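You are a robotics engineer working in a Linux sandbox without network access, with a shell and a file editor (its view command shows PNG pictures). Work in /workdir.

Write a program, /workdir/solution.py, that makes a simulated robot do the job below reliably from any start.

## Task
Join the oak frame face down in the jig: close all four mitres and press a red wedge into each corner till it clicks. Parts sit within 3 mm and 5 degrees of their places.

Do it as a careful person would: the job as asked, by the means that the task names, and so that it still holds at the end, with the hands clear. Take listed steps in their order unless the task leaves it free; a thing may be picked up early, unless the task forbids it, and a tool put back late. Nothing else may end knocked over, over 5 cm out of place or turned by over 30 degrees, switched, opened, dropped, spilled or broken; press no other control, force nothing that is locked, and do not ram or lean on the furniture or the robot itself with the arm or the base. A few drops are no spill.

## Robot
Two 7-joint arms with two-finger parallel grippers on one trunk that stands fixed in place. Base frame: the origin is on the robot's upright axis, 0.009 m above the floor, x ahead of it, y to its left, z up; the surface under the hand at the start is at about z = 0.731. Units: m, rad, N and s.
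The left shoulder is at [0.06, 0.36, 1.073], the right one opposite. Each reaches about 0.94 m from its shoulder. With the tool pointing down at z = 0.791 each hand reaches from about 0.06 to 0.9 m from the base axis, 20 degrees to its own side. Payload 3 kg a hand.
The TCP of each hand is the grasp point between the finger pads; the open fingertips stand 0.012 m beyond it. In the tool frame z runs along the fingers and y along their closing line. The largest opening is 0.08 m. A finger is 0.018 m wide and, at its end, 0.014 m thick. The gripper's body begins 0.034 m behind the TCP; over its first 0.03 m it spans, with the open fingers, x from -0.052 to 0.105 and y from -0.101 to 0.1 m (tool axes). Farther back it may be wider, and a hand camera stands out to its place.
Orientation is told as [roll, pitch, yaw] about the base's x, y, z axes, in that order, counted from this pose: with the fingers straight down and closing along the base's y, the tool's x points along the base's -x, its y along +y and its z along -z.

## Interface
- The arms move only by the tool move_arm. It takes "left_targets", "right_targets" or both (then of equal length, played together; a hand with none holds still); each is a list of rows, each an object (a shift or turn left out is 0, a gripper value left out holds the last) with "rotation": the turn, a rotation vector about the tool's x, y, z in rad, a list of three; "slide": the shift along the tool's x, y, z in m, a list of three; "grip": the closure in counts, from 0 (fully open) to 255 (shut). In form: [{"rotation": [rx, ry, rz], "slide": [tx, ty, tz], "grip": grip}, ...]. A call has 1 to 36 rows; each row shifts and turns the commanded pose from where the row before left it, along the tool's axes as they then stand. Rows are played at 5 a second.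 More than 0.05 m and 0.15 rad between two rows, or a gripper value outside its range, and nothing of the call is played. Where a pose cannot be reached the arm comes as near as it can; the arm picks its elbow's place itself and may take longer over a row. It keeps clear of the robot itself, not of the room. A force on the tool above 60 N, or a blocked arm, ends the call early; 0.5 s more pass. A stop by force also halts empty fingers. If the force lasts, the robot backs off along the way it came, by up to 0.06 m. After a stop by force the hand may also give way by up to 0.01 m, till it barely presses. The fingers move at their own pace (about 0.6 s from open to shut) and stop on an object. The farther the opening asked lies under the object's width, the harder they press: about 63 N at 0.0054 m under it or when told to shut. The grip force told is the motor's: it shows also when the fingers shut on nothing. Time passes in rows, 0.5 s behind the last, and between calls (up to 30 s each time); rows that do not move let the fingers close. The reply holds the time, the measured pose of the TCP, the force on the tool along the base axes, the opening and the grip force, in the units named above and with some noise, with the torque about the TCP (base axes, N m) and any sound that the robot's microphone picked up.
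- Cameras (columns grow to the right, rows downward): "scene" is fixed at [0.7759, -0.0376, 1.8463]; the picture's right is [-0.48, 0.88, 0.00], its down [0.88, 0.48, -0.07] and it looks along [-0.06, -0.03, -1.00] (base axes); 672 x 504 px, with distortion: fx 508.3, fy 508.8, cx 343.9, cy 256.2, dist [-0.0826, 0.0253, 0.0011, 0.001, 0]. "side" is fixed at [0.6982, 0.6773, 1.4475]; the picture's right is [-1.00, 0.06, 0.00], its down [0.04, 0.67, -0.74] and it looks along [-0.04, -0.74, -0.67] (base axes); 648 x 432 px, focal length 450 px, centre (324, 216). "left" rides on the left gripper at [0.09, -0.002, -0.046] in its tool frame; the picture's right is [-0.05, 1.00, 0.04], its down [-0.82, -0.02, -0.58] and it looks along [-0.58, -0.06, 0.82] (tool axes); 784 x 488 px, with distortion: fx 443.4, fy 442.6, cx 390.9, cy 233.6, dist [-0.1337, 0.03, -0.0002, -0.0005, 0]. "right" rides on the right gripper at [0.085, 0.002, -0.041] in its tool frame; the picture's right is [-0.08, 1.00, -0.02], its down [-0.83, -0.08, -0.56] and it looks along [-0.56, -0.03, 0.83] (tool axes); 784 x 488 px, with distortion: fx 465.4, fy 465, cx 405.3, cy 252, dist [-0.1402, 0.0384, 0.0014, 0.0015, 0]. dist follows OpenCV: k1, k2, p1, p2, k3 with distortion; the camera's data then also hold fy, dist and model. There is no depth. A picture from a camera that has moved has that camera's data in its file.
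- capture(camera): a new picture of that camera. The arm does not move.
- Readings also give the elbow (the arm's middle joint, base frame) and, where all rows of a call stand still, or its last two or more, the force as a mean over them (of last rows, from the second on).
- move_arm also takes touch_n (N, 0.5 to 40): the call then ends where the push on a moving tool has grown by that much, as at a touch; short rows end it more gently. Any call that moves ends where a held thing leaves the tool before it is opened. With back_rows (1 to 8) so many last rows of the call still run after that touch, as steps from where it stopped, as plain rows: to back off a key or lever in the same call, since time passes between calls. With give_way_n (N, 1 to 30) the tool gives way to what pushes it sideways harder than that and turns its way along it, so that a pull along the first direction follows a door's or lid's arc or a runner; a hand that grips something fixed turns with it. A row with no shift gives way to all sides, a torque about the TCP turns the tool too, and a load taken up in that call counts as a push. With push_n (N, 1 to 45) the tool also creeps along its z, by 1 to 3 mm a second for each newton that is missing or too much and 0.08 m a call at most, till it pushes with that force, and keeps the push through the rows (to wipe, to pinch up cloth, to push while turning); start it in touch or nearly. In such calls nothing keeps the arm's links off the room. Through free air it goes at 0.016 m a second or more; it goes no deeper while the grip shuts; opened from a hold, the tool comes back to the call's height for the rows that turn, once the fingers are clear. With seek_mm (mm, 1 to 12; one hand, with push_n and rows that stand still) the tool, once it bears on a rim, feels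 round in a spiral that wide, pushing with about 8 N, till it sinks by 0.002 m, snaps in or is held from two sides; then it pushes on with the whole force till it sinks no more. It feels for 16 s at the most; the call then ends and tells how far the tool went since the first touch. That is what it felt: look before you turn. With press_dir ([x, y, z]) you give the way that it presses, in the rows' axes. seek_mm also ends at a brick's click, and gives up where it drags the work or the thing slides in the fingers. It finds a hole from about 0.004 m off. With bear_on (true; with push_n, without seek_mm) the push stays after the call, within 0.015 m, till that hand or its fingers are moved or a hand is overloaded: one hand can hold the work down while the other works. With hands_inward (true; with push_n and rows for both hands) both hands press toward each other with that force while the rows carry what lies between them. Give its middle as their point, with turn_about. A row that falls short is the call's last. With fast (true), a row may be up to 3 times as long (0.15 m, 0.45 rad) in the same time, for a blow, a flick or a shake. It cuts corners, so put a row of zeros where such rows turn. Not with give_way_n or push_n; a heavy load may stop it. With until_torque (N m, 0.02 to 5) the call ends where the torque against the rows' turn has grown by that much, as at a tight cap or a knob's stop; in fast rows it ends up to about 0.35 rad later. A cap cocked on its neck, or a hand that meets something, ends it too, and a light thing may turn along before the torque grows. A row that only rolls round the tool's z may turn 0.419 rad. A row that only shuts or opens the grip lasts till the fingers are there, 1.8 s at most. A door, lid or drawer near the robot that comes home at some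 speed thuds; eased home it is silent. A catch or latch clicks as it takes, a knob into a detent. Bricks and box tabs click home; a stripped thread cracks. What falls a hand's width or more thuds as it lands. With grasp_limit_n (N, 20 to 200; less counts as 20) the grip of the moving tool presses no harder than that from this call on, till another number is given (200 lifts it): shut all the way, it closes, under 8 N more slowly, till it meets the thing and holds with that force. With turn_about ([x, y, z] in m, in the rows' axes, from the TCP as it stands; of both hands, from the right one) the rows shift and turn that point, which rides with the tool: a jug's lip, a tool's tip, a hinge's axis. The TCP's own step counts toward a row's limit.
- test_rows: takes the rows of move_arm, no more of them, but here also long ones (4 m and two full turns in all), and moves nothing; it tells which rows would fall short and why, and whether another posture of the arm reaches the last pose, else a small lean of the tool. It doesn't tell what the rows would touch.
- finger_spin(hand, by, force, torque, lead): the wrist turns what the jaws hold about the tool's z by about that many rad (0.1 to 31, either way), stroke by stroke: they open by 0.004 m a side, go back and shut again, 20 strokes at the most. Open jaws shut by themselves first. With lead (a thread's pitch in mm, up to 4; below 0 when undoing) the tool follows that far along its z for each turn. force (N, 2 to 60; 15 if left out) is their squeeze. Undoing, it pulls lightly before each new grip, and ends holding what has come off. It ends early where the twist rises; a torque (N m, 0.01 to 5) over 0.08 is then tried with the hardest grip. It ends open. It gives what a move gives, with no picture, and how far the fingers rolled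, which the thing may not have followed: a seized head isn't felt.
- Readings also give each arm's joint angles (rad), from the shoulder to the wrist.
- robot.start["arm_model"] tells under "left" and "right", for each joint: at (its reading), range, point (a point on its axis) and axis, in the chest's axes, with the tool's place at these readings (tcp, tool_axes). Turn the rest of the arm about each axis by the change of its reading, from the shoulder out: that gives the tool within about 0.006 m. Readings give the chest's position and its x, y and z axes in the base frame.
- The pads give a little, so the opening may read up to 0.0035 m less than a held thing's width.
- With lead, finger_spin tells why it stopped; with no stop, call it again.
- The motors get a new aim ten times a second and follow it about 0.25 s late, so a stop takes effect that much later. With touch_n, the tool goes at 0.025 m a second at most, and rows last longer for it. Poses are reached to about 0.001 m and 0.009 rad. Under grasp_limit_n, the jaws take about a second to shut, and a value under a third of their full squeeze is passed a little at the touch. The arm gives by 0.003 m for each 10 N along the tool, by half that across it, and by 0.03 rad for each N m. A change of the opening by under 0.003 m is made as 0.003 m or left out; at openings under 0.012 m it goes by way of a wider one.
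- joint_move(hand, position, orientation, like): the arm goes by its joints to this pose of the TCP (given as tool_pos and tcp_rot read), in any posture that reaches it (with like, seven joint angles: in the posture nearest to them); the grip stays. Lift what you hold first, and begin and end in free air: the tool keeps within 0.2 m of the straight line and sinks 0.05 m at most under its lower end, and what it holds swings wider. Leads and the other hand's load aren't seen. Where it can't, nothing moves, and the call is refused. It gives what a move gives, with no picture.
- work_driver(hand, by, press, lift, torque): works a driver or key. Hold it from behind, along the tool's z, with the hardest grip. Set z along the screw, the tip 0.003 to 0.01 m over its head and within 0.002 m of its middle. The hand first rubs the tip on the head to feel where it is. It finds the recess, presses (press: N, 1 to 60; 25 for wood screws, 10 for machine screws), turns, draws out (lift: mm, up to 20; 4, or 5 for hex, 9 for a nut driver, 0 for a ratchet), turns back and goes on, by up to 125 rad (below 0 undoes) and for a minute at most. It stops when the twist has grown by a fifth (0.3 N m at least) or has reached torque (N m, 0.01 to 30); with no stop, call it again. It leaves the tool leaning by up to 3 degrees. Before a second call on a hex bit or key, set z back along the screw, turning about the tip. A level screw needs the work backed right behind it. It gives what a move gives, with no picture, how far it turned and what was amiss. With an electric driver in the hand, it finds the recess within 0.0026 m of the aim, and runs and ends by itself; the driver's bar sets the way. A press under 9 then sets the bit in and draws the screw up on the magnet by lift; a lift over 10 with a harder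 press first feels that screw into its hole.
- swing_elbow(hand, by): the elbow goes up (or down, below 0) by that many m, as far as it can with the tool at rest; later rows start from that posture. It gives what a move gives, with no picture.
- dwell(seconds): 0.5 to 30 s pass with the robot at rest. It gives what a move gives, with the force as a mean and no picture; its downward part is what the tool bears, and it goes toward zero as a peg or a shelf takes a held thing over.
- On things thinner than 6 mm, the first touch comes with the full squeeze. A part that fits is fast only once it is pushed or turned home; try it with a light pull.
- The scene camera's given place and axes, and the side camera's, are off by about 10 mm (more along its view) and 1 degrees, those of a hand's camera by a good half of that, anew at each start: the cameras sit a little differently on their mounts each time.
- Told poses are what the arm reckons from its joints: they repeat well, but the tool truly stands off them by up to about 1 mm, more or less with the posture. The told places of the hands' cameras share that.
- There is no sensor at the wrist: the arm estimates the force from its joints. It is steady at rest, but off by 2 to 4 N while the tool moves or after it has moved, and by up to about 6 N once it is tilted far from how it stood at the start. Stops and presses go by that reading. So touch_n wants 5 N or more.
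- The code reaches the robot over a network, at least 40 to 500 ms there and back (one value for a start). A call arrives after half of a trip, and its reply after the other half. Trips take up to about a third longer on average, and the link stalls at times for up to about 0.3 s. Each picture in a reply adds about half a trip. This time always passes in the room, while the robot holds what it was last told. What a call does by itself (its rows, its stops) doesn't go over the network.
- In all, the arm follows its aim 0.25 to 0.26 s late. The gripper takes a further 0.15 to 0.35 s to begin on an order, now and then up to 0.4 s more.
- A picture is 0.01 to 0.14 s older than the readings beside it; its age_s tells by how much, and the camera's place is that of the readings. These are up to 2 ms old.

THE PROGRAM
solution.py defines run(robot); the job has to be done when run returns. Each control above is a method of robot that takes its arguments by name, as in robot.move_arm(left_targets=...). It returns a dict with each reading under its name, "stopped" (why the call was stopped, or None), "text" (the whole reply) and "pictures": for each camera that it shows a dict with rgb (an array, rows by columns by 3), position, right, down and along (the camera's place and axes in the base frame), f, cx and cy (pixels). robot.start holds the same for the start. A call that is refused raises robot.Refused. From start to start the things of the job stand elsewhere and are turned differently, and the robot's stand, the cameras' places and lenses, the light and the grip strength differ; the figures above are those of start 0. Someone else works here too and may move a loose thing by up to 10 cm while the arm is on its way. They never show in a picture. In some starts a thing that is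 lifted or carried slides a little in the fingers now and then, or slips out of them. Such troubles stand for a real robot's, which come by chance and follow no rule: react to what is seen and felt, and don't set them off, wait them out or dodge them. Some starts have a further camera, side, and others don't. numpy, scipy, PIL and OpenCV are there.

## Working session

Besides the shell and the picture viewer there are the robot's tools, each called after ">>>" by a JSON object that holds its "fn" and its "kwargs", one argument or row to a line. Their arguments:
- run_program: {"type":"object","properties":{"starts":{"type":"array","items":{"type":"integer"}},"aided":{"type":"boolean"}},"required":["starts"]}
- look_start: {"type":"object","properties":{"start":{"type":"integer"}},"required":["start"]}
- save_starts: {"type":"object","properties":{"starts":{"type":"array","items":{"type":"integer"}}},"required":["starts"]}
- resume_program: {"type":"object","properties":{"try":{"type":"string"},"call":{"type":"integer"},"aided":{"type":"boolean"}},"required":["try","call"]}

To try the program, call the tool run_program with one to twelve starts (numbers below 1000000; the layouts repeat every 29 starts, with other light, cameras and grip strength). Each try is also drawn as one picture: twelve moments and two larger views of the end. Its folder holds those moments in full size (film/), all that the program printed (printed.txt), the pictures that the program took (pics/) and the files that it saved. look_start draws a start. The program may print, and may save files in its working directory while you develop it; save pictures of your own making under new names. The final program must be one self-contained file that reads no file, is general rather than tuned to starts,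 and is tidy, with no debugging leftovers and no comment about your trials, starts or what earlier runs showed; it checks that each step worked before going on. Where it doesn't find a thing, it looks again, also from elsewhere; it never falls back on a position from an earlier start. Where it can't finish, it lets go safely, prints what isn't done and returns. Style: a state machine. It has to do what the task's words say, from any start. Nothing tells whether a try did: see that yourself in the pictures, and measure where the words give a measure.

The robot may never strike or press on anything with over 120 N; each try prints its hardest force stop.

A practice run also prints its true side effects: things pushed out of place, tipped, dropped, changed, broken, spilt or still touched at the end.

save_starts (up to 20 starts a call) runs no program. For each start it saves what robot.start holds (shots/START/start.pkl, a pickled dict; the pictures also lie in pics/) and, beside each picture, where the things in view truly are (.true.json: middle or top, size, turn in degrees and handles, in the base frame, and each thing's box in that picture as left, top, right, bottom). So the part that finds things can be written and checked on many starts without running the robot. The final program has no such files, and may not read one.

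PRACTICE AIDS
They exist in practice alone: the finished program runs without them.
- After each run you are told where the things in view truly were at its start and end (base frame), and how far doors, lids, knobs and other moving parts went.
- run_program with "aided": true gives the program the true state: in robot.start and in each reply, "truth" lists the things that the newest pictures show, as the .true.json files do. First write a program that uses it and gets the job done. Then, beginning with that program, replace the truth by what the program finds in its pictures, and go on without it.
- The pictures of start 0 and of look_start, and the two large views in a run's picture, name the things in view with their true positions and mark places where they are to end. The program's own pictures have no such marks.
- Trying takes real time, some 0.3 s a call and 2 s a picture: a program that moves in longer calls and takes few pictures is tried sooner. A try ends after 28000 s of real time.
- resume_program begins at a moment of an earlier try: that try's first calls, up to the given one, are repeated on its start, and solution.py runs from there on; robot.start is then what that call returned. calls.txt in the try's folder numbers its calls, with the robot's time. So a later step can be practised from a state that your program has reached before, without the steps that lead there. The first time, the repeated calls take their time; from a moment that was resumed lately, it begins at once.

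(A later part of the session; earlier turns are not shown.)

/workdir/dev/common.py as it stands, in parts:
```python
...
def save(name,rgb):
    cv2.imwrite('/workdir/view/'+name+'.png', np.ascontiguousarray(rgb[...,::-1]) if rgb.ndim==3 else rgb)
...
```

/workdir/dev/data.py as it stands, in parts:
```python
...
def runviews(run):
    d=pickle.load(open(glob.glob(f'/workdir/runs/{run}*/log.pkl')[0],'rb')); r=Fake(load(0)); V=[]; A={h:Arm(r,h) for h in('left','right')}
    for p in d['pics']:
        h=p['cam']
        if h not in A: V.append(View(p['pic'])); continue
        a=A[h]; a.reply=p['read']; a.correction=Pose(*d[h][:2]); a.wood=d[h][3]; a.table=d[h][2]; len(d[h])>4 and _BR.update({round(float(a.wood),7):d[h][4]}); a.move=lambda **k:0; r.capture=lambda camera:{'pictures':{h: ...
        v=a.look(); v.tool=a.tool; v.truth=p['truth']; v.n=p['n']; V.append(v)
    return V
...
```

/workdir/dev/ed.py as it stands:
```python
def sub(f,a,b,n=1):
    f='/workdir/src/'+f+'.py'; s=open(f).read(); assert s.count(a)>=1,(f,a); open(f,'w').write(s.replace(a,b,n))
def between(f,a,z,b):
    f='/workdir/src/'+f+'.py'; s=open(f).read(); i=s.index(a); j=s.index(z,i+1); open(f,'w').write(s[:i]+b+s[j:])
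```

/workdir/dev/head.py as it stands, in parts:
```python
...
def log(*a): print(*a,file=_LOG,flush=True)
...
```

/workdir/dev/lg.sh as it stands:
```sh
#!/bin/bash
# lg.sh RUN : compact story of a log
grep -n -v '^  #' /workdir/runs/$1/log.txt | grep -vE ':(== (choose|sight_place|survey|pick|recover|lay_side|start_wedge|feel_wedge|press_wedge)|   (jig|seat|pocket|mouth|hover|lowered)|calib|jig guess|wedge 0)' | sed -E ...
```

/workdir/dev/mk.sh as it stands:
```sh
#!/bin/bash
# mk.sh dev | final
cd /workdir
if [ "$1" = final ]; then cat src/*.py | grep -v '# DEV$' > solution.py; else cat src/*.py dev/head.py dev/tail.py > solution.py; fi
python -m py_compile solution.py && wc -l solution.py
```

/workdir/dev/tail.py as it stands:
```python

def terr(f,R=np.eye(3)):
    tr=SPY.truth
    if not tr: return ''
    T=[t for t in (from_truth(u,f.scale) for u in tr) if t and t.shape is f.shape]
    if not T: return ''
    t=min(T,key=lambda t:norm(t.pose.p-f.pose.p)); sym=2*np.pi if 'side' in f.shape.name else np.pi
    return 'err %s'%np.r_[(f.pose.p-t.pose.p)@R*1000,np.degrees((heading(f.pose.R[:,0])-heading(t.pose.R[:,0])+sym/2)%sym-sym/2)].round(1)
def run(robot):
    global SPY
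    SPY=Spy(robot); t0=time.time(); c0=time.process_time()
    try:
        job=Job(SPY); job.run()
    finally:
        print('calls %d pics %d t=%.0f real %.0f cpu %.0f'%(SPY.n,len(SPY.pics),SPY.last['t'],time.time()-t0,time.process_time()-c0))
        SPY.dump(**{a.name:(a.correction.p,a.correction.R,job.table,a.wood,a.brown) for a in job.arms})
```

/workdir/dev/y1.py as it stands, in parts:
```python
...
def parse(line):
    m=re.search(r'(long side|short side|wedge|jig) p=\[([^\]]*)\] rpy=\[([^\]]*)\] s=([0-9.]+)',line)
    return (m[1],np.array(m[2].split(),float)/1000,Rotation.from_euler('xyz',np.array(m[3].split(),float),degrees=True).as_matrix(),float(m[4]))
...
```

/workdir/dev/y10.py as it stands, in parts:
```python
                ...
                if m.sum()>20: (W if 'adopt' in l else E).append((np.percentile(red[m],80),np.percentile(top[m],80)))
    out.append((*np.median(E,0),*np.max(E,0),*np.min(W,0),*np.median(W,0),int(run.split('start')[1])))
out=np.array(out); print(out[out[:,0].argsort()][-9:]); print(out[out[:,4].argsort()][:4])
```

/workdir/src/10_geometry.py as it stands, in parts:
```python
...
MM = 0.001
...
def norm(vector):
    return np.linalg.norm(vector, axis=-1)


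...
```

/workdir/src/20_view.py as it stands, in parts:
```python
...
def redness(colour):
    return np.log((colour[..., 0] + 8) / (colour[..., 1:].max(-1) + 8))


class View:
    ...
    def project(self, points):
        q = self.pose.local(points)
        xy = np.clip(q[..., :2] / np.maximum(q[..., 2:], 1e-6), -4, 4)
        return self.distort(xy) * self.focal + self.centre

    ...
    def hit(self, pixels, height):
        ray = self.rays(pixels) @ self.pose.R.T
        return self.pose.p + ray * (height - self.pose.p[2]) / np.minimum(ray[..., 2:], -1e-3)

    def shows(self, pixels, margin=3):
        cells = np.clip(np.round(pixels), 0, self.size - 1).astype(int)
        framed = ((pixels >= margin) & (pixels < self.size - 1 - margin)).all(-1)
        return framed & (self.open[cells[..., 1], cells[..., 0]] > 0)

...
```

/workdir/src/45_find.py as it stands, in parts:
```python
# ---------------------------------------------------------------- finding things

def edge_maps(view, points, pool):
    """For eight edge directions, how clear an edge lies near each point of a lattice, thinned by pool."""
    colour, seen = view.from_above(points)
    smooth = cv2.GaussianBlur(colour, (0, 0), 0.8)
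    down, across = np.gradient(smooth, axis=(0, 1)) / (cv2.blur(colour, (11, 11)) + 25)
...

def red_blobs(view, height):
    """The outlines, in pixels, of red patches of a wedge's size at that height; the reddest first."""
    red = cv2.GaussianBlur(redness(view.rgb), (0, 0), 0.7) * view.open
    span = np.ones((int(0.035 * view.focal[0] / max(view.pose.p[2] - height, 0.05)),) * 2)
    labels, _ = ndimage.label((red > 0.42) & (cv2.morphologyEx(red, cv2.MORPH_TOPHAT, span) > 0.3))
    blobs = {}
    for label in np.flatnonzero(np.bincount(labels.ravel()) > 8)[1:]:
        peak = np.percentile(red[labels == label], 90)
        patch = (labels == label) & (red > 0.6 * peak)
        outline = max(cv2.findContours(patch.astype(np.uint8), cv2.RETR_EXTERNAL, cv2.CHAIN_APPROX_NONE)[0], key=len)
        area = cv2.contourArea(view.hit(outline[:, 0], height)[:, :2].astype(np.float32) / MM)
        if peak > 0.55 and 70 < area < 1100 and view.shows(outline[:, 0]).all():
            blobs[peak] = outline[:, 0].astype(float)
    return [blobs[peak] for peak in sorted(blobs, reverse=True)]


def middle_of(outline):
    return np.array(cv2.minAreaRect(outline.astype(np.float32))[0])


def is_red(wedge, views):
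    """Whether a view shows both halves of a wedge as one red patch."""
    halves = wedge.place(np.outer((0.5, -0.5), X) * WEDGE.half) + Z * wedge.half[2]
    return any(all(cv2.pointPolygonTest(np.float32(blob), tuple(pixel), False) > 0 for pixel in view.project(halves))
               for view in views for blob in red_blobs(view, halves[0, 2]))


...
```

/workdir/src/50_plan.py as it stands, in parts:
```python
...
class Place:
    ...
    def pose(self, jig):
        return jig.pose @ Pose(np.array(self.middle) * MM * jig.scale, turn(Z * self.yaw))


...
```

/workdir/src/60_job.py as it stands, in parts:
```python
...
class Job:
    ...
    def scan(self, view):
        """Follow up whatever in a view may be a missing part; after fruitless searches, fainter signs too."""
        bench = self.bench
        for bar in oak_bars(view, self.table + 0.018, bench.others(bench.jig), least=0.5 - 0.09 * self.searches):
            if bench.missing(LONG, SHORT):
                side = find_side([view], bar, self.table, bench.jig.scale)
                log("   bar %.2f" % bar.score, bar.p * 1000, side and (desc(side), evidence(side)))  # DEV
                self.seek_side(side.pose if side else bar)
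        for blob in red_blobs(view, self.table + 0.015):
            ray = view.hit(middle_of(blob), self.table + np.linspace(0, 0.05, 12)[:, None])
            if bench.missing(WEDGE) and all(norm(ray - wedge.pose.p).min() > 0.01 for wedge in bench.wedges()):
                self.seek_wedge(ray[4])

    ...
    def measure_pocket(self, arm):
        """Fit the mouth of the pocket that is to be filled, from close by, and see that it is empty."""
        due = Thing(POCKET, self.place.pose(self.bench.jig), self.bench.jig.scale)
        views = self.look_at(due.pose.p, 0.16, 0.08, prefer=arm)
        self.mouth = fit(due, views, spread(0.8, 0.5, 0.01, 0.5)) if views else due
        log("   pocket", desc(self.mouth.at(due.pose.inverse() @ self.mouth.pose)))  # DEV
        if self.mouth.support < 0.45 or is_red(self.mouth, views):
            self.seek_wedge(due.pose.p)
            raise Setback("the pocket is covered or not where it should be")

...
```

```bash
cd /workdir/dev && sed -i 's/^    out.append((\*np.median(E/    if E and W: out.append((*np.median(E/' y10.py && export OMP_NUM_THREADS=1; python y10.py
```

```text
[[   0.37    0.32    0.57    0.52    0.78    0.7     1.03    0.98  580.  ]
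 [   0.38    0.19    0.46    0.34    1.2     1.16    1.36    1.31  608.  ]
 [   0.38    0.25    0.43    0.4     0.8     0.67    0.97    0.89  894.  ]
 [   0.39    0.41    0.53    0.59    0.93    1.01    1.01    1.09  607.  ]
 [   0.39    0.25    0.43    0.39    0.69    0.71    0.92    0.95  883.  ]
 [   0.42    0.41    0.5     0.49    0.74    0.59    0.95    0.99  870.  ]
 [   0.43    0.38    0.49    0.46    0.66    0.56    1.15    1.05 2036.  ]
 [   0.43    0.45    0.55    0.56    0.63    0.55    1.2     1.11  588.  ]
 [   0.46    0.33    0.64    0.45    0.67    0.58    1.02    0.87 2001.  ]]
[[   0.27    0.24    0.35    0.3     0.46    0.43    0.93    0.92  605.  ]
 [   0.37    0.21    0.45    0.44    0.49    0.29    1.09    0.89  583.  ]
 [   0.43    0.45    0.55    0.56    0.63    0.55    1.2     1.11  588.  ]
 [   0.26    0.24    0.29    0.34    0.63    0.59    0.97    0.83 2038.  ]]
```

```bash
cd /workdir/dev && cat > y11.py <<'EOF'
from data import *
from multiprocessing import Pool
def blobs(view,height):
    red = cv2.GaussianBlur(redness(view.rgb), (0, 0), 0.7) * view.open
    span = np.ones((int(0.035 * view.focal[0] / max(view.pose.p[2] - height, 0.05)),) * 2)
    labels, _ = ndimage.label((red > 0.42) & (cv2.morphologyEx(red, cv2.MORPH_TOPHAT, span) > 0.3))
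    for label in np.flatnonzero(np.bincount(labels.ravel()) > 40)[1:]:
        peak = np.percentile(red[labels == label], 90)
        patch = (labels == label) & (red > 0.6 * peak)
        outline = max(cv2.findContours(patch.astype(np.uint8), cv2.RETR_EXTERNAL, cv2.CHAIN_APPROX_NONE)[0], key=len)
        area = cv2.contourArea(view.hit(outline[:, 0], height)[:, :2].astype(np.float32) / MM)
        if 70 < area < 1100 and view.shows(outline[:, 0]).all():
            c=view.rgb[patch]; yield middle_of(outline[:,0]),peak,np.median(np.log((c[:,1]+8)/(c[:,2]+8))),np.median(c[:,0])
def one(f):
    run=f.split('/')[-2]; out=[]
    for k,v in enumerate(runviews(run)):
        if not v.arm or not v.truth or k<18 or k>130: continue
        T=[t for t in v.truth if 'wedge' in t['name']]
        for m,peak,gb,r in blobs(v,v.arm.table+.025):
            d=[norm(v.project(np.array(t['centre']))-m)*norm(v.pose.p-t['centre'])/450 for t in T]
            true=bool(d) and min(d)<.01; deep=true and T[np.argmin(d)]['centre'][2]>v.arm.table+.025
            out.append((true+deep*1,peak,gb,r,int(run[:3]),int(run.split('start')[1]),k,*m,norm(v.hit(m,v.arm.table)-v.pose.p)))
    return out
if __name__=='__main__':
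    cv2.setNumThreads(1)
    R=np.array(sum(map(one,sorted(glob.glob('/workdir/runs/02[58]*/log.txt')+glob.glob('/workdir/runs/03[12]*/log.txt'))),[])); np.save('y11.npy',R)
    R=R[R[:,-1]<.5]
    for k in range(3): S=R[R[:,0]==k]; print(k,len(S),*[np.percentile(x,[0,1,5,50,90,95,99,100]) for x in(S[:,1],S[:,2],S[:,1]-S[:,2])],sep='\n  ')
EOF
export OMP_NUM_THREADS=1; time python y11.py
```

```text
0
  401
  [0.43 0.44 0.44 0.5  0.65 0.7  1.1  1.44]
  [-0.09  0.    0.3   0.5   0.69  0.75  0.93  1.21]
  [-0.47 -0.32 -0.21  0.    0.15  0.26  0.86  1.53]
1
  2756
  [0.53 0.67 0.77 1.07 1.34 1.43 1.52 1.62]
  [-0.35 -0.27 -0.22  0.16  0.71  0.81  1.31  1.61]
  [-0.36 -0.12  0.24  0.86  1.3   1.42  1.53  1.61]
2
  569
  [0.49 0.56 0.71 1.09 1.46 1.51 1.54 1.66]
  [-0.32 -0.26 -0.22  0.17  0.77  0.92  1.48  1.67]
  [-0.48 -0.23  0.13  0.86  1.42  1.45  1.52  1.6 ]
real	1m28.649s
user	1m12.732s
sys	0m6.233s
```

```bash
cd /workdir/dev && cat > e46.py <<'EOF'
from ed import *
sub('45_find','''def red_blobs(view, height):
    """The outlines, in pixels, of red patches of a wedge's size at that height; the reddest first."""''','''def red_blobs(view, height, least=FAINT_RED):
    """The outlines, in pixels, of patches at least so red and of a wedge's size at that height; the reddest first."""''')
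sub('45_find','if peak > 0.55 and 70','if peak > least and 70')
sub('45_find','def is_red(wedge, views):','def is_red(wedge, views, least=FAINT_RED):')
sub('45_find','red_blobs(view, halves[0, 2]))','red_blobs(view, halves[0, 2], least))')
sub('45_find','''finding things

''','''finding things

FAINT_RED, CLEAR_RED = 0.55, 0.8  # oak in deep shade may pass for the first


''')
sub('60_job','for blob in red_blobs(view, self.table + 0.015):','for blob in red_blobs(view, self.table + 0.015, least=0.7 - 0.06 * self.searches):')
sub('60_job','is_red(self.mouth, views)','is_red(self.mouth, views, CLEAR_RED)')
EOF
python e46.py && cd .. && dev/mk.sh dev && awk 'length>120 && !/# DEV/' src/*.py; rm -f runs/01[0458]_*/log.pkl runs/02[04]_*/log.pkl; dev/lg.sh 032_start2009 175 | tail -n +34 | grep -v 'press [0-9]' | head -30;  dev/lg.sh 032_start2036 175 | tail -n +34 | grep -v 'press [0-9]' | head -30
```

```text
1954 solution.py
405: heldw err [-1.7 -0.2 0.5 -0.1]
419: adopt wedge p=[516.5 -1.8 750.4] rpy=[-0. 0. 86.7] sup=0.7 err [-0.4 0.1 -1.6 -0.3]
432: plan right wedge p=[516.5 -1.8 750.4] rpy=[-0. 0. 86.7] sup=0.7 grip [0. -4.6 12.6] [20. -0. 0.] [29.6 26.0] wedge p=[-0. -0. 2.7] rpy=[0. 0. 180.] sup=0.7 cost 4.0
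445:!! the fingers missed the wedge
473: adopt wedge p=[472.2 50.4 750.8] rpy=[0. 0. 98.6] sup=0.6 err [-0.8 0.4 -1.1 -0.3]
485: plan right wedge p=[472.2 50.4 750.8] rpy=[0. 0. 98.6] sup=0.6 grip [0. -4.6 12.6] [20. -0. 0.] [29.6 26.0] wedge p=[-0. -0. 2.7] rpy=[0. 0. 180.] sup=0.6 cost 4.1
503: heldw err [0.1 -0.6 1.5 -0. ]
519: proud 1.0 wood 1.1
531: plan right wedge p=[837.4 -257.8 751.4] rpy=[0. -0. 149.1] sup=0.5 grip [0. -1.8 12.5] [-10. -0. 0.] [23.6 29.6] wedge p=[-0. 0. 2.7] rpy=[0. 0. 180.] sup=0.5 cost 4.3
548: heldw err [-0.7 0.1 0.9 -0.2]
564: proud 0.9 wood 1.2
583: plan left wedge p=[771.9 283.6 760.8] rpy=[-0. 0. 70.8] sup=0.7 grip [0. -0. 10.7] [0. -0. 0.] [29.6 29.6] wedge p=[0. -0. 2.7] rpy=[0. 0. 180.] sup=0.7 cost 0.0
601: heldw err [-0.1 -0.5 -0.5 0.2]
614: proud 0.8 wood 1.3
618: plan left wedge p=[849.3 207.6 761.2] rpy=[-0. -0. 85.5] sup=0.6 grip [0. 1.8 10.5] [-10. -0. 0.] [29.6 29.6] wedge p=[517. 0. 752.0] rpy=[0. 0. -90.] sup=0.6 cost 0.9
631:== lay_aside
639: heldw err [-0. 0.1 -1.3 0.2]
654: adopt wedge p=[517.2 -0.3 752.1] rpy=[0. -0. 89.7] sup=0.6 err [0.3 -0.4 0.2 -0.3]
671: plan right wedge p=[517.2 -0.3 752.1] rpy=[0. -0. 89.7] sup=0.6 grip [0. 0. 10.7] [0. 0. -0.] [22.4 22.4] wedge p=[0. 0. 2.7] rpy=[0. 0. 0.] sup=0.6 cost 1.0
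695: heldw err [-0.4 0.5 0.7 0.2]
708: proud 1.2 wood 1.3
750:!! a wedge did not click
772: proud 1.2 wood 1.0
843:== check_frame
862:== leave
389: plan right wedge p=[540.8 -552.5 753.2] rpy=[84.6 90. 163.8] sup=0.7 grip [-11.9 0. 4.2] [0. -52. 0.] [22.6 19.0] wedge p=[373.8 0. 753.1] rpy=[0. 22.9 180. ] sup=0.7 cos
404:== lay_aside
412: heldw err [-0.1 -0.2 -0.2 85.8]
427: adopt wedge p=[372.7 1.5 748.8] rpy=[-0. 0. 5.4] sup=0.7 
440: plan right wedge p=[692.4 -4.4 758.9] rpy=[-0. 0. 93.0] sup=0.7 grip [0. -0. 10.7] [0. -0. 0.] [29.8 29.8] wedge p=[-0. -0. 2.8] rpy=[0. 0. 0.] sup=0.7 cost 0.0
463: heldw 
476: proud 1.0 wood -0.1
488: plan right wedge p=[548.0 56.8 758.6] rpy=[-0. 0. 119.7] sup=0.7 grip [0. -0. 10.7] [0. -0. 0.] [29.8 29.8] wedge p=[-0. 0. 2.8] rpy=[0. 0. 0.] sup=0.7 cost 0.1
511: heldw 
524: proud 1.2 wood -0.1
541: plan left wedge p=[620.0 204.9 759.7] rpy=[-0. 0. 13.9] sup=0.7 grip [0. -0. 10.7] [0. -0. 0.] [29.8 29.8] wedge p=[0. -0. 2.8] rpy=[0. 0. 0.] sup=0.7 cost 0.1
558: heldw 
564: SEEK [-1.2 -0.0 -1.7]
588: proud 1.0 wood 0.3
605: plan right wedge p=[372.7 1.5 748.8] rpy=[-0. 0. 5.4] sup=0.7 grip [0. 2.0 11.8] [-10. -0. 0.] [29.8 29.8] wedge p=[0. 0. 2.8] rpy=[0. 0. 0.] sup=0.7 cost 1.2
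622: heldw err [-0.1 0.6 -0.6 -89.8]
628: SEEK [-3.8 6.4 -0.9 ]
650: proud 0.3 wood 0.3
688:!! a wedge did not click
711: proud -0.1 wood 0.6
715: plan right long side p=[520.6 -125.3 767.6] rpy=[0.0 0.0 -105.2] sup=0.0 grip [28.1 -3.4 13.1] [-0. -8.0 0. ] [38.8 38.8] long side p=[434.8 0. 754.3] rpy=[0. 0. -90.] su
733:== lay_aside
739: held 0.6 [0.0 0.5 0.2] [-0.0 -0.0 0.2] err [-0.5 -0.8 -0.7 0.1]
753: seek ('long side p=[434.1 0.1 754.0] rpy=[0. 0. -89.9] sup=0.6', np.float64(110.8615915964118))
754: adopt long side p=[434.1 0.1 754.0] rpy=[0. 0. -89.9] sup=0.6 err [0.1 0.2 0.1 0.1]
755: adopt wedge p=[431.2 -94.2 757.7] rpy=[-180. -0. -44.9] sup=0.6 err [0.3 -0.2 -0.3 -89.9]
756: adopt wedge p=[430.9 94.5 757.7] rpy=[0. 0. -134.9] sup=0.6 err [-0. -0.4 -0.3 0.1]
771: plan left wedge p=[431.2 -94.2 757.7] rpy=[-180. -0. -44.9] sup=0.6 grip [12.5 0. -12. ] [0. 180. -0.] [19.0 22.6] wedge p=[496.4 240. 750.8] rpy=[-168.5 0. 90. ] sup=0.6
795:== lay_aside
802: heldw err [-0.6 -0.1 -0.2 89. ]
```

>>> {"fn": "run_program", "kwargs": {
  "starts": [2038,2041,700021,700022,700038,500001,700019,700027],
  "aided": true
}}

```text
start 2038: the program ran to its end; ended at 957 s after 609 calls; force stops 0; side effects: none; picture: runs/036_start2038/film.png
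truly, at the start (base frame, m): frame jig middle [0.755, -0.104, 0.758], turned -82.0 degrees; long oak side middle [0.776, -0.406, 0.765], turned -158.0 degrees; short oak side middle [0.745, 0.154, 0.765], turned 12.0 degrees; long oak side middle [0.743, 0.083, 0.765], turned 10.0 degrees; short oak side middle [0.724, 0.221, 0.765], turned 31.0 degrees; red corner wedge middle [0.837, -0.259, 0.752], turned -76.0 degrees; red corner wedge middle [0.849, 0.207, 0.761], turned -139.0 degrees; red corner wedge middle [0.833, -0.481, 0.756], turned 49.0 degrees; red corner wedge middle [0.772, 0.284, 0.761], turned -155.0 degrees; long side board middle [0.796, -0.369, 0.75], turned 84.0 degrees; short side board middle [0.764, 0.196, 0.75], turned 111.0 degrees
truly, at the end (base frame, m): frame jig middle [0.755, -0.104, 0.758], turned -82.0 degrees; long oak side middle [0.69, -0.112, 0.77], turned -82.0 degrees; short oak side middle [0.767, -0.193, 0.77], turned 8.0 degrees; long oak side middle [0.82, -0.095, 0.77], turned 98.0 degrees; short oak side middle [0.743, -0.014, 0.77], turned -172.0 degrees; red corner wedge middle [0.699, -0.205, 0.775], turned 97.0 degrees; red corner wedge middle [0.836, -0.187, 0.775], turned 8.0 degrees; red corner wedge middle [0.811, -0.002, 0.775], turned -82.0 degrees; red corner wedge middle [0.675, -0.02, 0.775], turned -172.0 degrees
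pick: the wedge is not where it was
The frame is joined and all four wedges are home.
calls 609 pics 107 t=957 real 774 cpu 84

start 2041: the program ran to its end; ended at 784 s after 491 calls; force stops 0; side effects: none; picture: runs/036_start2041/film.png
truly, at the start (base frame, m): frame jig middle [0.73, -0.045, 0.743], turned -73.0 degrees; long oak side middle [0.676, 0.323, 0.75], turned -97.0 degrees; short oak side middle [0.851, -0.246, 0.75], turned -13.0 degrees; long oak side middle [0.827, -0.333, 0.75], turned -168.0 degrees; short oak side middle [0.764, 0.205, 0.75], turned -179.0 degrees; red corner wedge middle [0.613, 0.312, 0.745], turned -116.0 degrees; red corner wedge middle [0.618, 0.233, 0.745], turned 111.0 degrees; red corner wedge middle [0.643, 0.124, 0.745], turned -152.0 degrees; red corner wedge middle [0.706, 0.131, 0.745], turned 158.0 degrees; short side board middle [0.71, 0.232, 0.734], turned -75.0 degrees; long side board middle [0.806, -0.314, 0.734], turned -67.0 degrees
truly, at the end (base frame, m): frame jig middle [0.731, -0.045, 0.743], turned -73.0 degrees; long oak side middle [0.795, -0.025, 0.755], turned 107.0 degrees; short oak side middle [0.758, -0.134, 0.755], turned 17.0 degrees; long oak side middle [0.666, -0.065, 0.755], turned -73.0 degrees; short oak side middle [0.703, 0.044, 0.755], turned -163.0 degrees; red corner wedge middle [0.77, 0.067, 0.76], turned -73.0 degrees; red corner wedge middle [0.635, 0.026, 0.76], turned 17.0 degrees; red corner wedge middle [0.826, -0.116, 0.76], turned -163.0 degrees; red corner wedge middle [0.692, -0.157, 0.76], turned 108.0 degrees
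The frame is joined and all four wedges are home.
calls 491 pics 85 t=784 real 679 cpu 77

start 700021: the program ran to its end; ended at 900 s after 585 calls; force stops 0; side effects: none; picture: runs/036_start700021/film.png
truly, at the start (base frame, m): frame jig middle [0.707, -0.041, 0.749], turned -93.0 degrees; long oak side middle [0.57, 0.254, 0.756], turned -165.0 degrees; short oak side middle [0.798, -0.319, 0.755], turned 6.0 degrees; long oak side middle [0.596, 0.171, 0.756], turned -169.0 degrees; short oak side middle [0.792, -0.4, 0.755], turned -26.0 degrees; red corner wedge middle [0.837, -0.218, 0.742], turned 49.0 degrees; red corner wedge middle [0.653, -0.366, 0.75], turned -34.0 degrees; red corner wedge middle [0.764, -0.213, 0.742], turned -127.0 degrees; red corner wedge middle [0.66, -0.294, 0.75], turned 57.0 degrees; long side board middle [0.605, 0.224, 0.74], turned -78.0 degrees; short side board middle [0.748, -0.369, 0.739], turned -92.0 degrees
truly, at the end (base frame, m): frame jig middle [0.708, -0.041, 0.749], turned -93.0 degrees; long oak side middle [0.636, -0.037, 0.762], turned -92.0 degrees; short oak side middle [0.704, -0.139, 0.762], turned -3.0 degrees; long oak side middle [0.78, -0.043, 0.762], turned 87.0 degrees; short oak side middle [0.712, 0.058, 0.762], turned 177.0 degrees; red corner wedge middle [0.637, 0.065, 0.767], turned -3.0 degrees; red corner wedge middle [0.778, -0.145, 0.767], turned 177.0 degrees; red corner wedge middle [0.628, -0.139, 0.767], turned 88.0 degrees; red corner wedge middle [0.787, 0.058, 0.767], turned -92.0 degrees
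lay_side: stopped (right hand): the held thing left the tool; the commanded pose is now the measured one
pick: the short side is not where it was
The frame is joined and all four wedges are home.
calls 585 pics 96 t=900 real 790 cpu 112

start 700022: the program ran to its end; ended at 1006 s after 524 calls; force stops 0; side effects: none; picture: runs/036_start700022/film.png
truly, at the start (base frame, m): frame jig middle [0.711, -0.118, 0.757], turned -16.0 degrees; long oak side middle [0.781, 0.258, 0.764], turned 1.0 degrees; short oak side middle [0.738, -0.366, 0.764], turned -169.0 degrees; long oak side middle [0.748, 0.193, 0.764], turned -176.0 degrees; short oak side middle [0.686, -0.5, 0.764], turned -76.0 degrees; red corner wedge middle [0.702, -0.307, 0.759], turned -98.0 degrees; red corner wedge middle [0.639, -0.313, 0.759], turned -161.0 degrees; red corner wedge middle [0.76, -0.427, 0.759], turned -66.0 degrees; red corner wedge middle [0.569, -0.458, 0.759], turned -17.0 degrees; long side board middle [0.782, 0.221, 0.749], turned -103.0 degrees; short side board middle [0.698, -0.401, 0.749], turned -102.0 degrees
truly, at the end (base frame, m): frame jig middle [0.711, -0.118, 0.757], turned -16.0 degrees; long oak side middle [0.694, -0.18, 0.768], turned -16.0 degrees; short oak side middle [0.626, -0.093, 0.768], turned -106.0 degrees; long oak side middle [0.73, -0.055, 0.768], turned 164.0 degrees; short oak side middle [0.797, -0.142, 0.768], turned 74.0 degrees; red corner wedge middle [0.819, -0.078, 0.773], turned -106.0 degrees; red corner wedge middle [0.781, -0.208, 0.773], turned 163.0 degrees; red corner wedge middle [0.642, -0.027, 0.773], turned -16.0 degrees; red corner wedge middle [0.605, -0.157, 0.773], turned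 74.0 degrees
lay_side: stopped in row 3 (left hand): the held thing left the tool; the commanded pose is now the measured one
The frame is joined and all four wedges are home.
calls 524 pics 88 t=1005 real 802 cpu 118

start 700038: the program ran to its end; ended at 852 s after 503 calls; force stops 0; side effects: none; picture: runs/036_start700038/film.png
truly, at the start (base frame, m): frame jig middle [0.722, -0.003, 0.763], turned -15.0 degrees; long oak side middle [0.555, 0.337, 0.77], turned -179.0 degrees; short oak side middle [0.821, -0.238, 0.77], turned -164.0 degrees; long oak side middle [0.673, 0.231, 0.77], turned -157.0 degrees; short oak side middle [0.873, -0.308, 0.77], turned -168.0 degrees; red corner wedge middle [0.733, -0.392, 0.765], turned -138.0 degrees; red corner wedge middle [0.686, -0.268, 0.765], turned -161.0 degrees; red corner wedge middle [0.721, -0.33, 0.765], turned 12.0 degrees; red corner wedge middle [0.837, -0.366, 0.765], turned -101.0 degrees; long side board middle [0.667, 0.259, 0.754], turned -87.0 degrees
truly, at the end (base frame, m): frame jig middle [0.722, -0.003, 0.763], turned -15.0 degrees; long oak side middle [0.739, 0.063, 0.775], turned 165.0 degrees; short oak side middle [0.812, -0.027, 0.775], turned 75.0 degrees; long oak side middle [0.704, -0.069, 0.775], turned -15.0 degrees; short oak side middle [0.632, 0.021, 0.775], turned -105.0 degrees; red corner wedge middle [0.647, 0.09, 0.779], turned 165.0 degrees; red corner wedge middle [0.796, -0.096, 0.779], turned 165.0 degrees; red corner wedge middle [0.833, 0.041, 0.779], turned -105.0 degrees; red corner wedge middle [0.611, -0.046, 0.779], turned -105.0 degrees
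pick: the wedge is not where it was
The frame is joined and all four wedges are home.
calls 503 pics 87 t=852 real 699 cpu 80

start 500001: the program ran to its end; ended at 631 s after 441 calls; force stops 0; side effects: none; picture: runs/036_start500001/film.png
truly, at the start (base frame, m): frame jig middle [0.652, -0.022, 0.756], turned -91.0 degrees; long oak side middle [0.674, 0.326, 0.763], turned 78.0 degrees; short oak side middle [0.773, -0.229, 0.762], turned 174.0 degrees; long oak side middle [0.538, 0.186, 0.763], turned 46.0 degrees; short oak side middle [0.79, -0.345, 0.762], turned 143.0 degrees; red corner wedge middle [0.772, -0.187, 0.758], turned 52.0 degrees; red corner wedge middle [0.658, -0.219, 0.758], turned 86.0 degrees; red corner wedge middle [0.696, -0.294, 0.758], turned 141.0 degrees; red corner wedge middle [0.667, -0.407, 0.749], turned -59.0 degrees; long side board middle [0.673, 0.265, 0.748], turned 84.0 degrees; short side board middle [0.74, -0.288, 0.747], turned -93.0 degrees
truly, at the end (base frame, m): frame jig middle [0.652, -0.022, 0.756], turned -91.0 degrees; long oak side middle [0.587, -0.02, 0.767], turned -91.0 degrees; short oak side middle [0.65, -0.112, 0.767], turned -1.0 degrees; long oak side middle [0.718, -0.023, 0.767], turned 89.0 degrees; short oak side middle [0.655, 0.068, 0.767], turned 179.0 degrees; red corner wedge middle [0.586, 0.073, 0.772], turned -1.0 degrees; red corner wedge middle [0.718, -0.116, 0.772], turned 179.0 degrees; red corner wedge middle [0.723, 0.069, 0.772], turned 89.0 degrees; red corner wedge middle [0.582, -0.113, 0.772], turned -91.0 degrees
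The frame is joined and all four wedges are home.
calls 441 pics 79 t=631 real 596 cpu 74

start 700019: the program ran to its end; ended at 802 s after 493 calls; force stops 0; side effects: none; picture: runs/036_start700019/film.png
truly, at the start (base frame, m): frame jig middle [0.631, -0.041, 0.761], turned -164.0 degrees; long oak side middle [0.547, 0.261, 0.768], turned 82.0 degrees; short oak side middle [0.766, -0.21, 0.769], turned -17.0 degrees; long oak side middle [0.63, 0.238, 0.768], turned 67.0 degrees; short oak side middle [0.742, -0.325, 0.769], turned -170.0 degrees; red corner wedge middle [0.634, -0.231, 0.764], turned 60.0 degrees; red corner wedge middle [0.717, -0.408, 0.764], turned -85.0 degrees; red corner wedge middle [0.639, -0.406, 0.764], turned -111.0 degrees; red corner wedge middle [0.778, -0.374, 0.764], turned -163.0 degrees; long side board middle [0.585, 0.248, 0.752], turned -37.0 degrees
truly, at the end (base frame, m): frame jig middle [0.718, -0.031, 0.761], turned -163.0 degrees; long oak side middle [0.698, 0.035, 0.774], turned -163.0 degrees; short oak side middle [0.81, -0.003, 0.774], turned 107.0 degrees; long oak side middle [0.739, -0.098, 0.774], turned 17.0 degrees; short oak side middle [0.627, -0.06, 0.774], turned -73.0 degrees; red corner wedge middle [0.791, 0.067, 0.779], turned -73.0 degrees; red corner wedge middle [0.603, 0.009, 0.779], turned 17.0 degrees; red corner wedge middle [0.834, -0.071, 0.779], turned 17.0 degrees; red corner wedge middle [0.646, -0.13, 0.779], turned -73.0 degrees
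The frame is joined and all four wedges are home.
calls 493 pics 83 t=802 real 667 cpu 76

start 700027: the program ran to its end; ended at 844 s after 477 calls; force stops 0; side effects: none; picture: runs/036_start700027/film.png
truly, at the start (base frame, m): frame jig middle [0.69, -0.064, 0.755], turned -180.0 degrees; long oak side middle [0.703, 0.299, 0.762], turned 170.0 degrees; short oak side middle [0.729, -0.278, 0.762], turned 25.0 degrees; long oak side middle [0.732, 0.208, 0.762], turned -159.0 degrees; short oak side middle [0.758, -0.398, 0.762], turned 179.0 degrees; red corner wedge middle [0.568, -0.295, 0.757], turned 109.0 degrees; red corner wedge middle [0.633, -0.437, 0.757], turned -113.0 degrees; red corner wedge middle [0.666, -0.247, 0.757], turned 10.0 degrees; red corner wedge middle [0.789, -0.444, 0.757], turned 105.0 degrees; long side board middle [0.706, 0.232, 0.745], turned -75.0 degrees; short side board middle [0.699, -0.354, 0.745], turned -73.0 degrees
truly, at the end (base frame, m): frame jig middle [0.69, -0.064, 0.755], turned -180.0 degrees; long oak side middle [0.69, 0.008, 0.768], turned -180.0 degrees; short oak side middle [0.788, -0.063, 0.768], turned 90.0 degrees; long oak side middle [0.69, -0.135, 0.768], turned 0.0 degrees; short oak side middle [0.592, -0.063, 0.768], turned -90.0 degrees; red corner wedge middle [0.589, -0.138, 0.772], turned 90.0 degrees; red corner wedge middle [0.791, -0.138, 0.772], turned 180.0 degrees; red corner wedge middle [0.791, 0.011, 0.772], turned -90.0 degrees; red corner wedge middle [0.588, 0.011, 0.772], turned 0.0 degrees
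The frame is joined and all four wedges are home.
calls 477 pics 80 t=844 real 694 cpu 78
```

```bash
cd /workdir && cp -r src bak/src_036 && dev/mk.sh final && grep -n "DEV\|log(" solution.py | head; wc solution.py; cp solution.py bak/solution_037.py; python -c "import ast;ast.parse(open('solution.py').read())"; python -m pyflakes solution.py 2>&1 | head
```

```text
1878 solution.py
212:    return np.log((colour[..., 0] + 8) / (colour[..., 2] + 8))
216:    return warmth(colour) + np.log((colour[..., 0] + 8) / (colour[..., 1] + 8))
220:    return np.log((colour[..., 0] + 8) / (colour[..., 1:].max(-1) + 8))
572:    light = np.log(colour.sum(-1) + 24)
705:    light, patch = cv2.GaussianBlur(np.log(view.rgb[..., :2].sum(-1) + 16), (0, 0), 1), np.ones((11, 11))
 1878 11914 94739 solution.py
python3.13: No module named pyflakes
```

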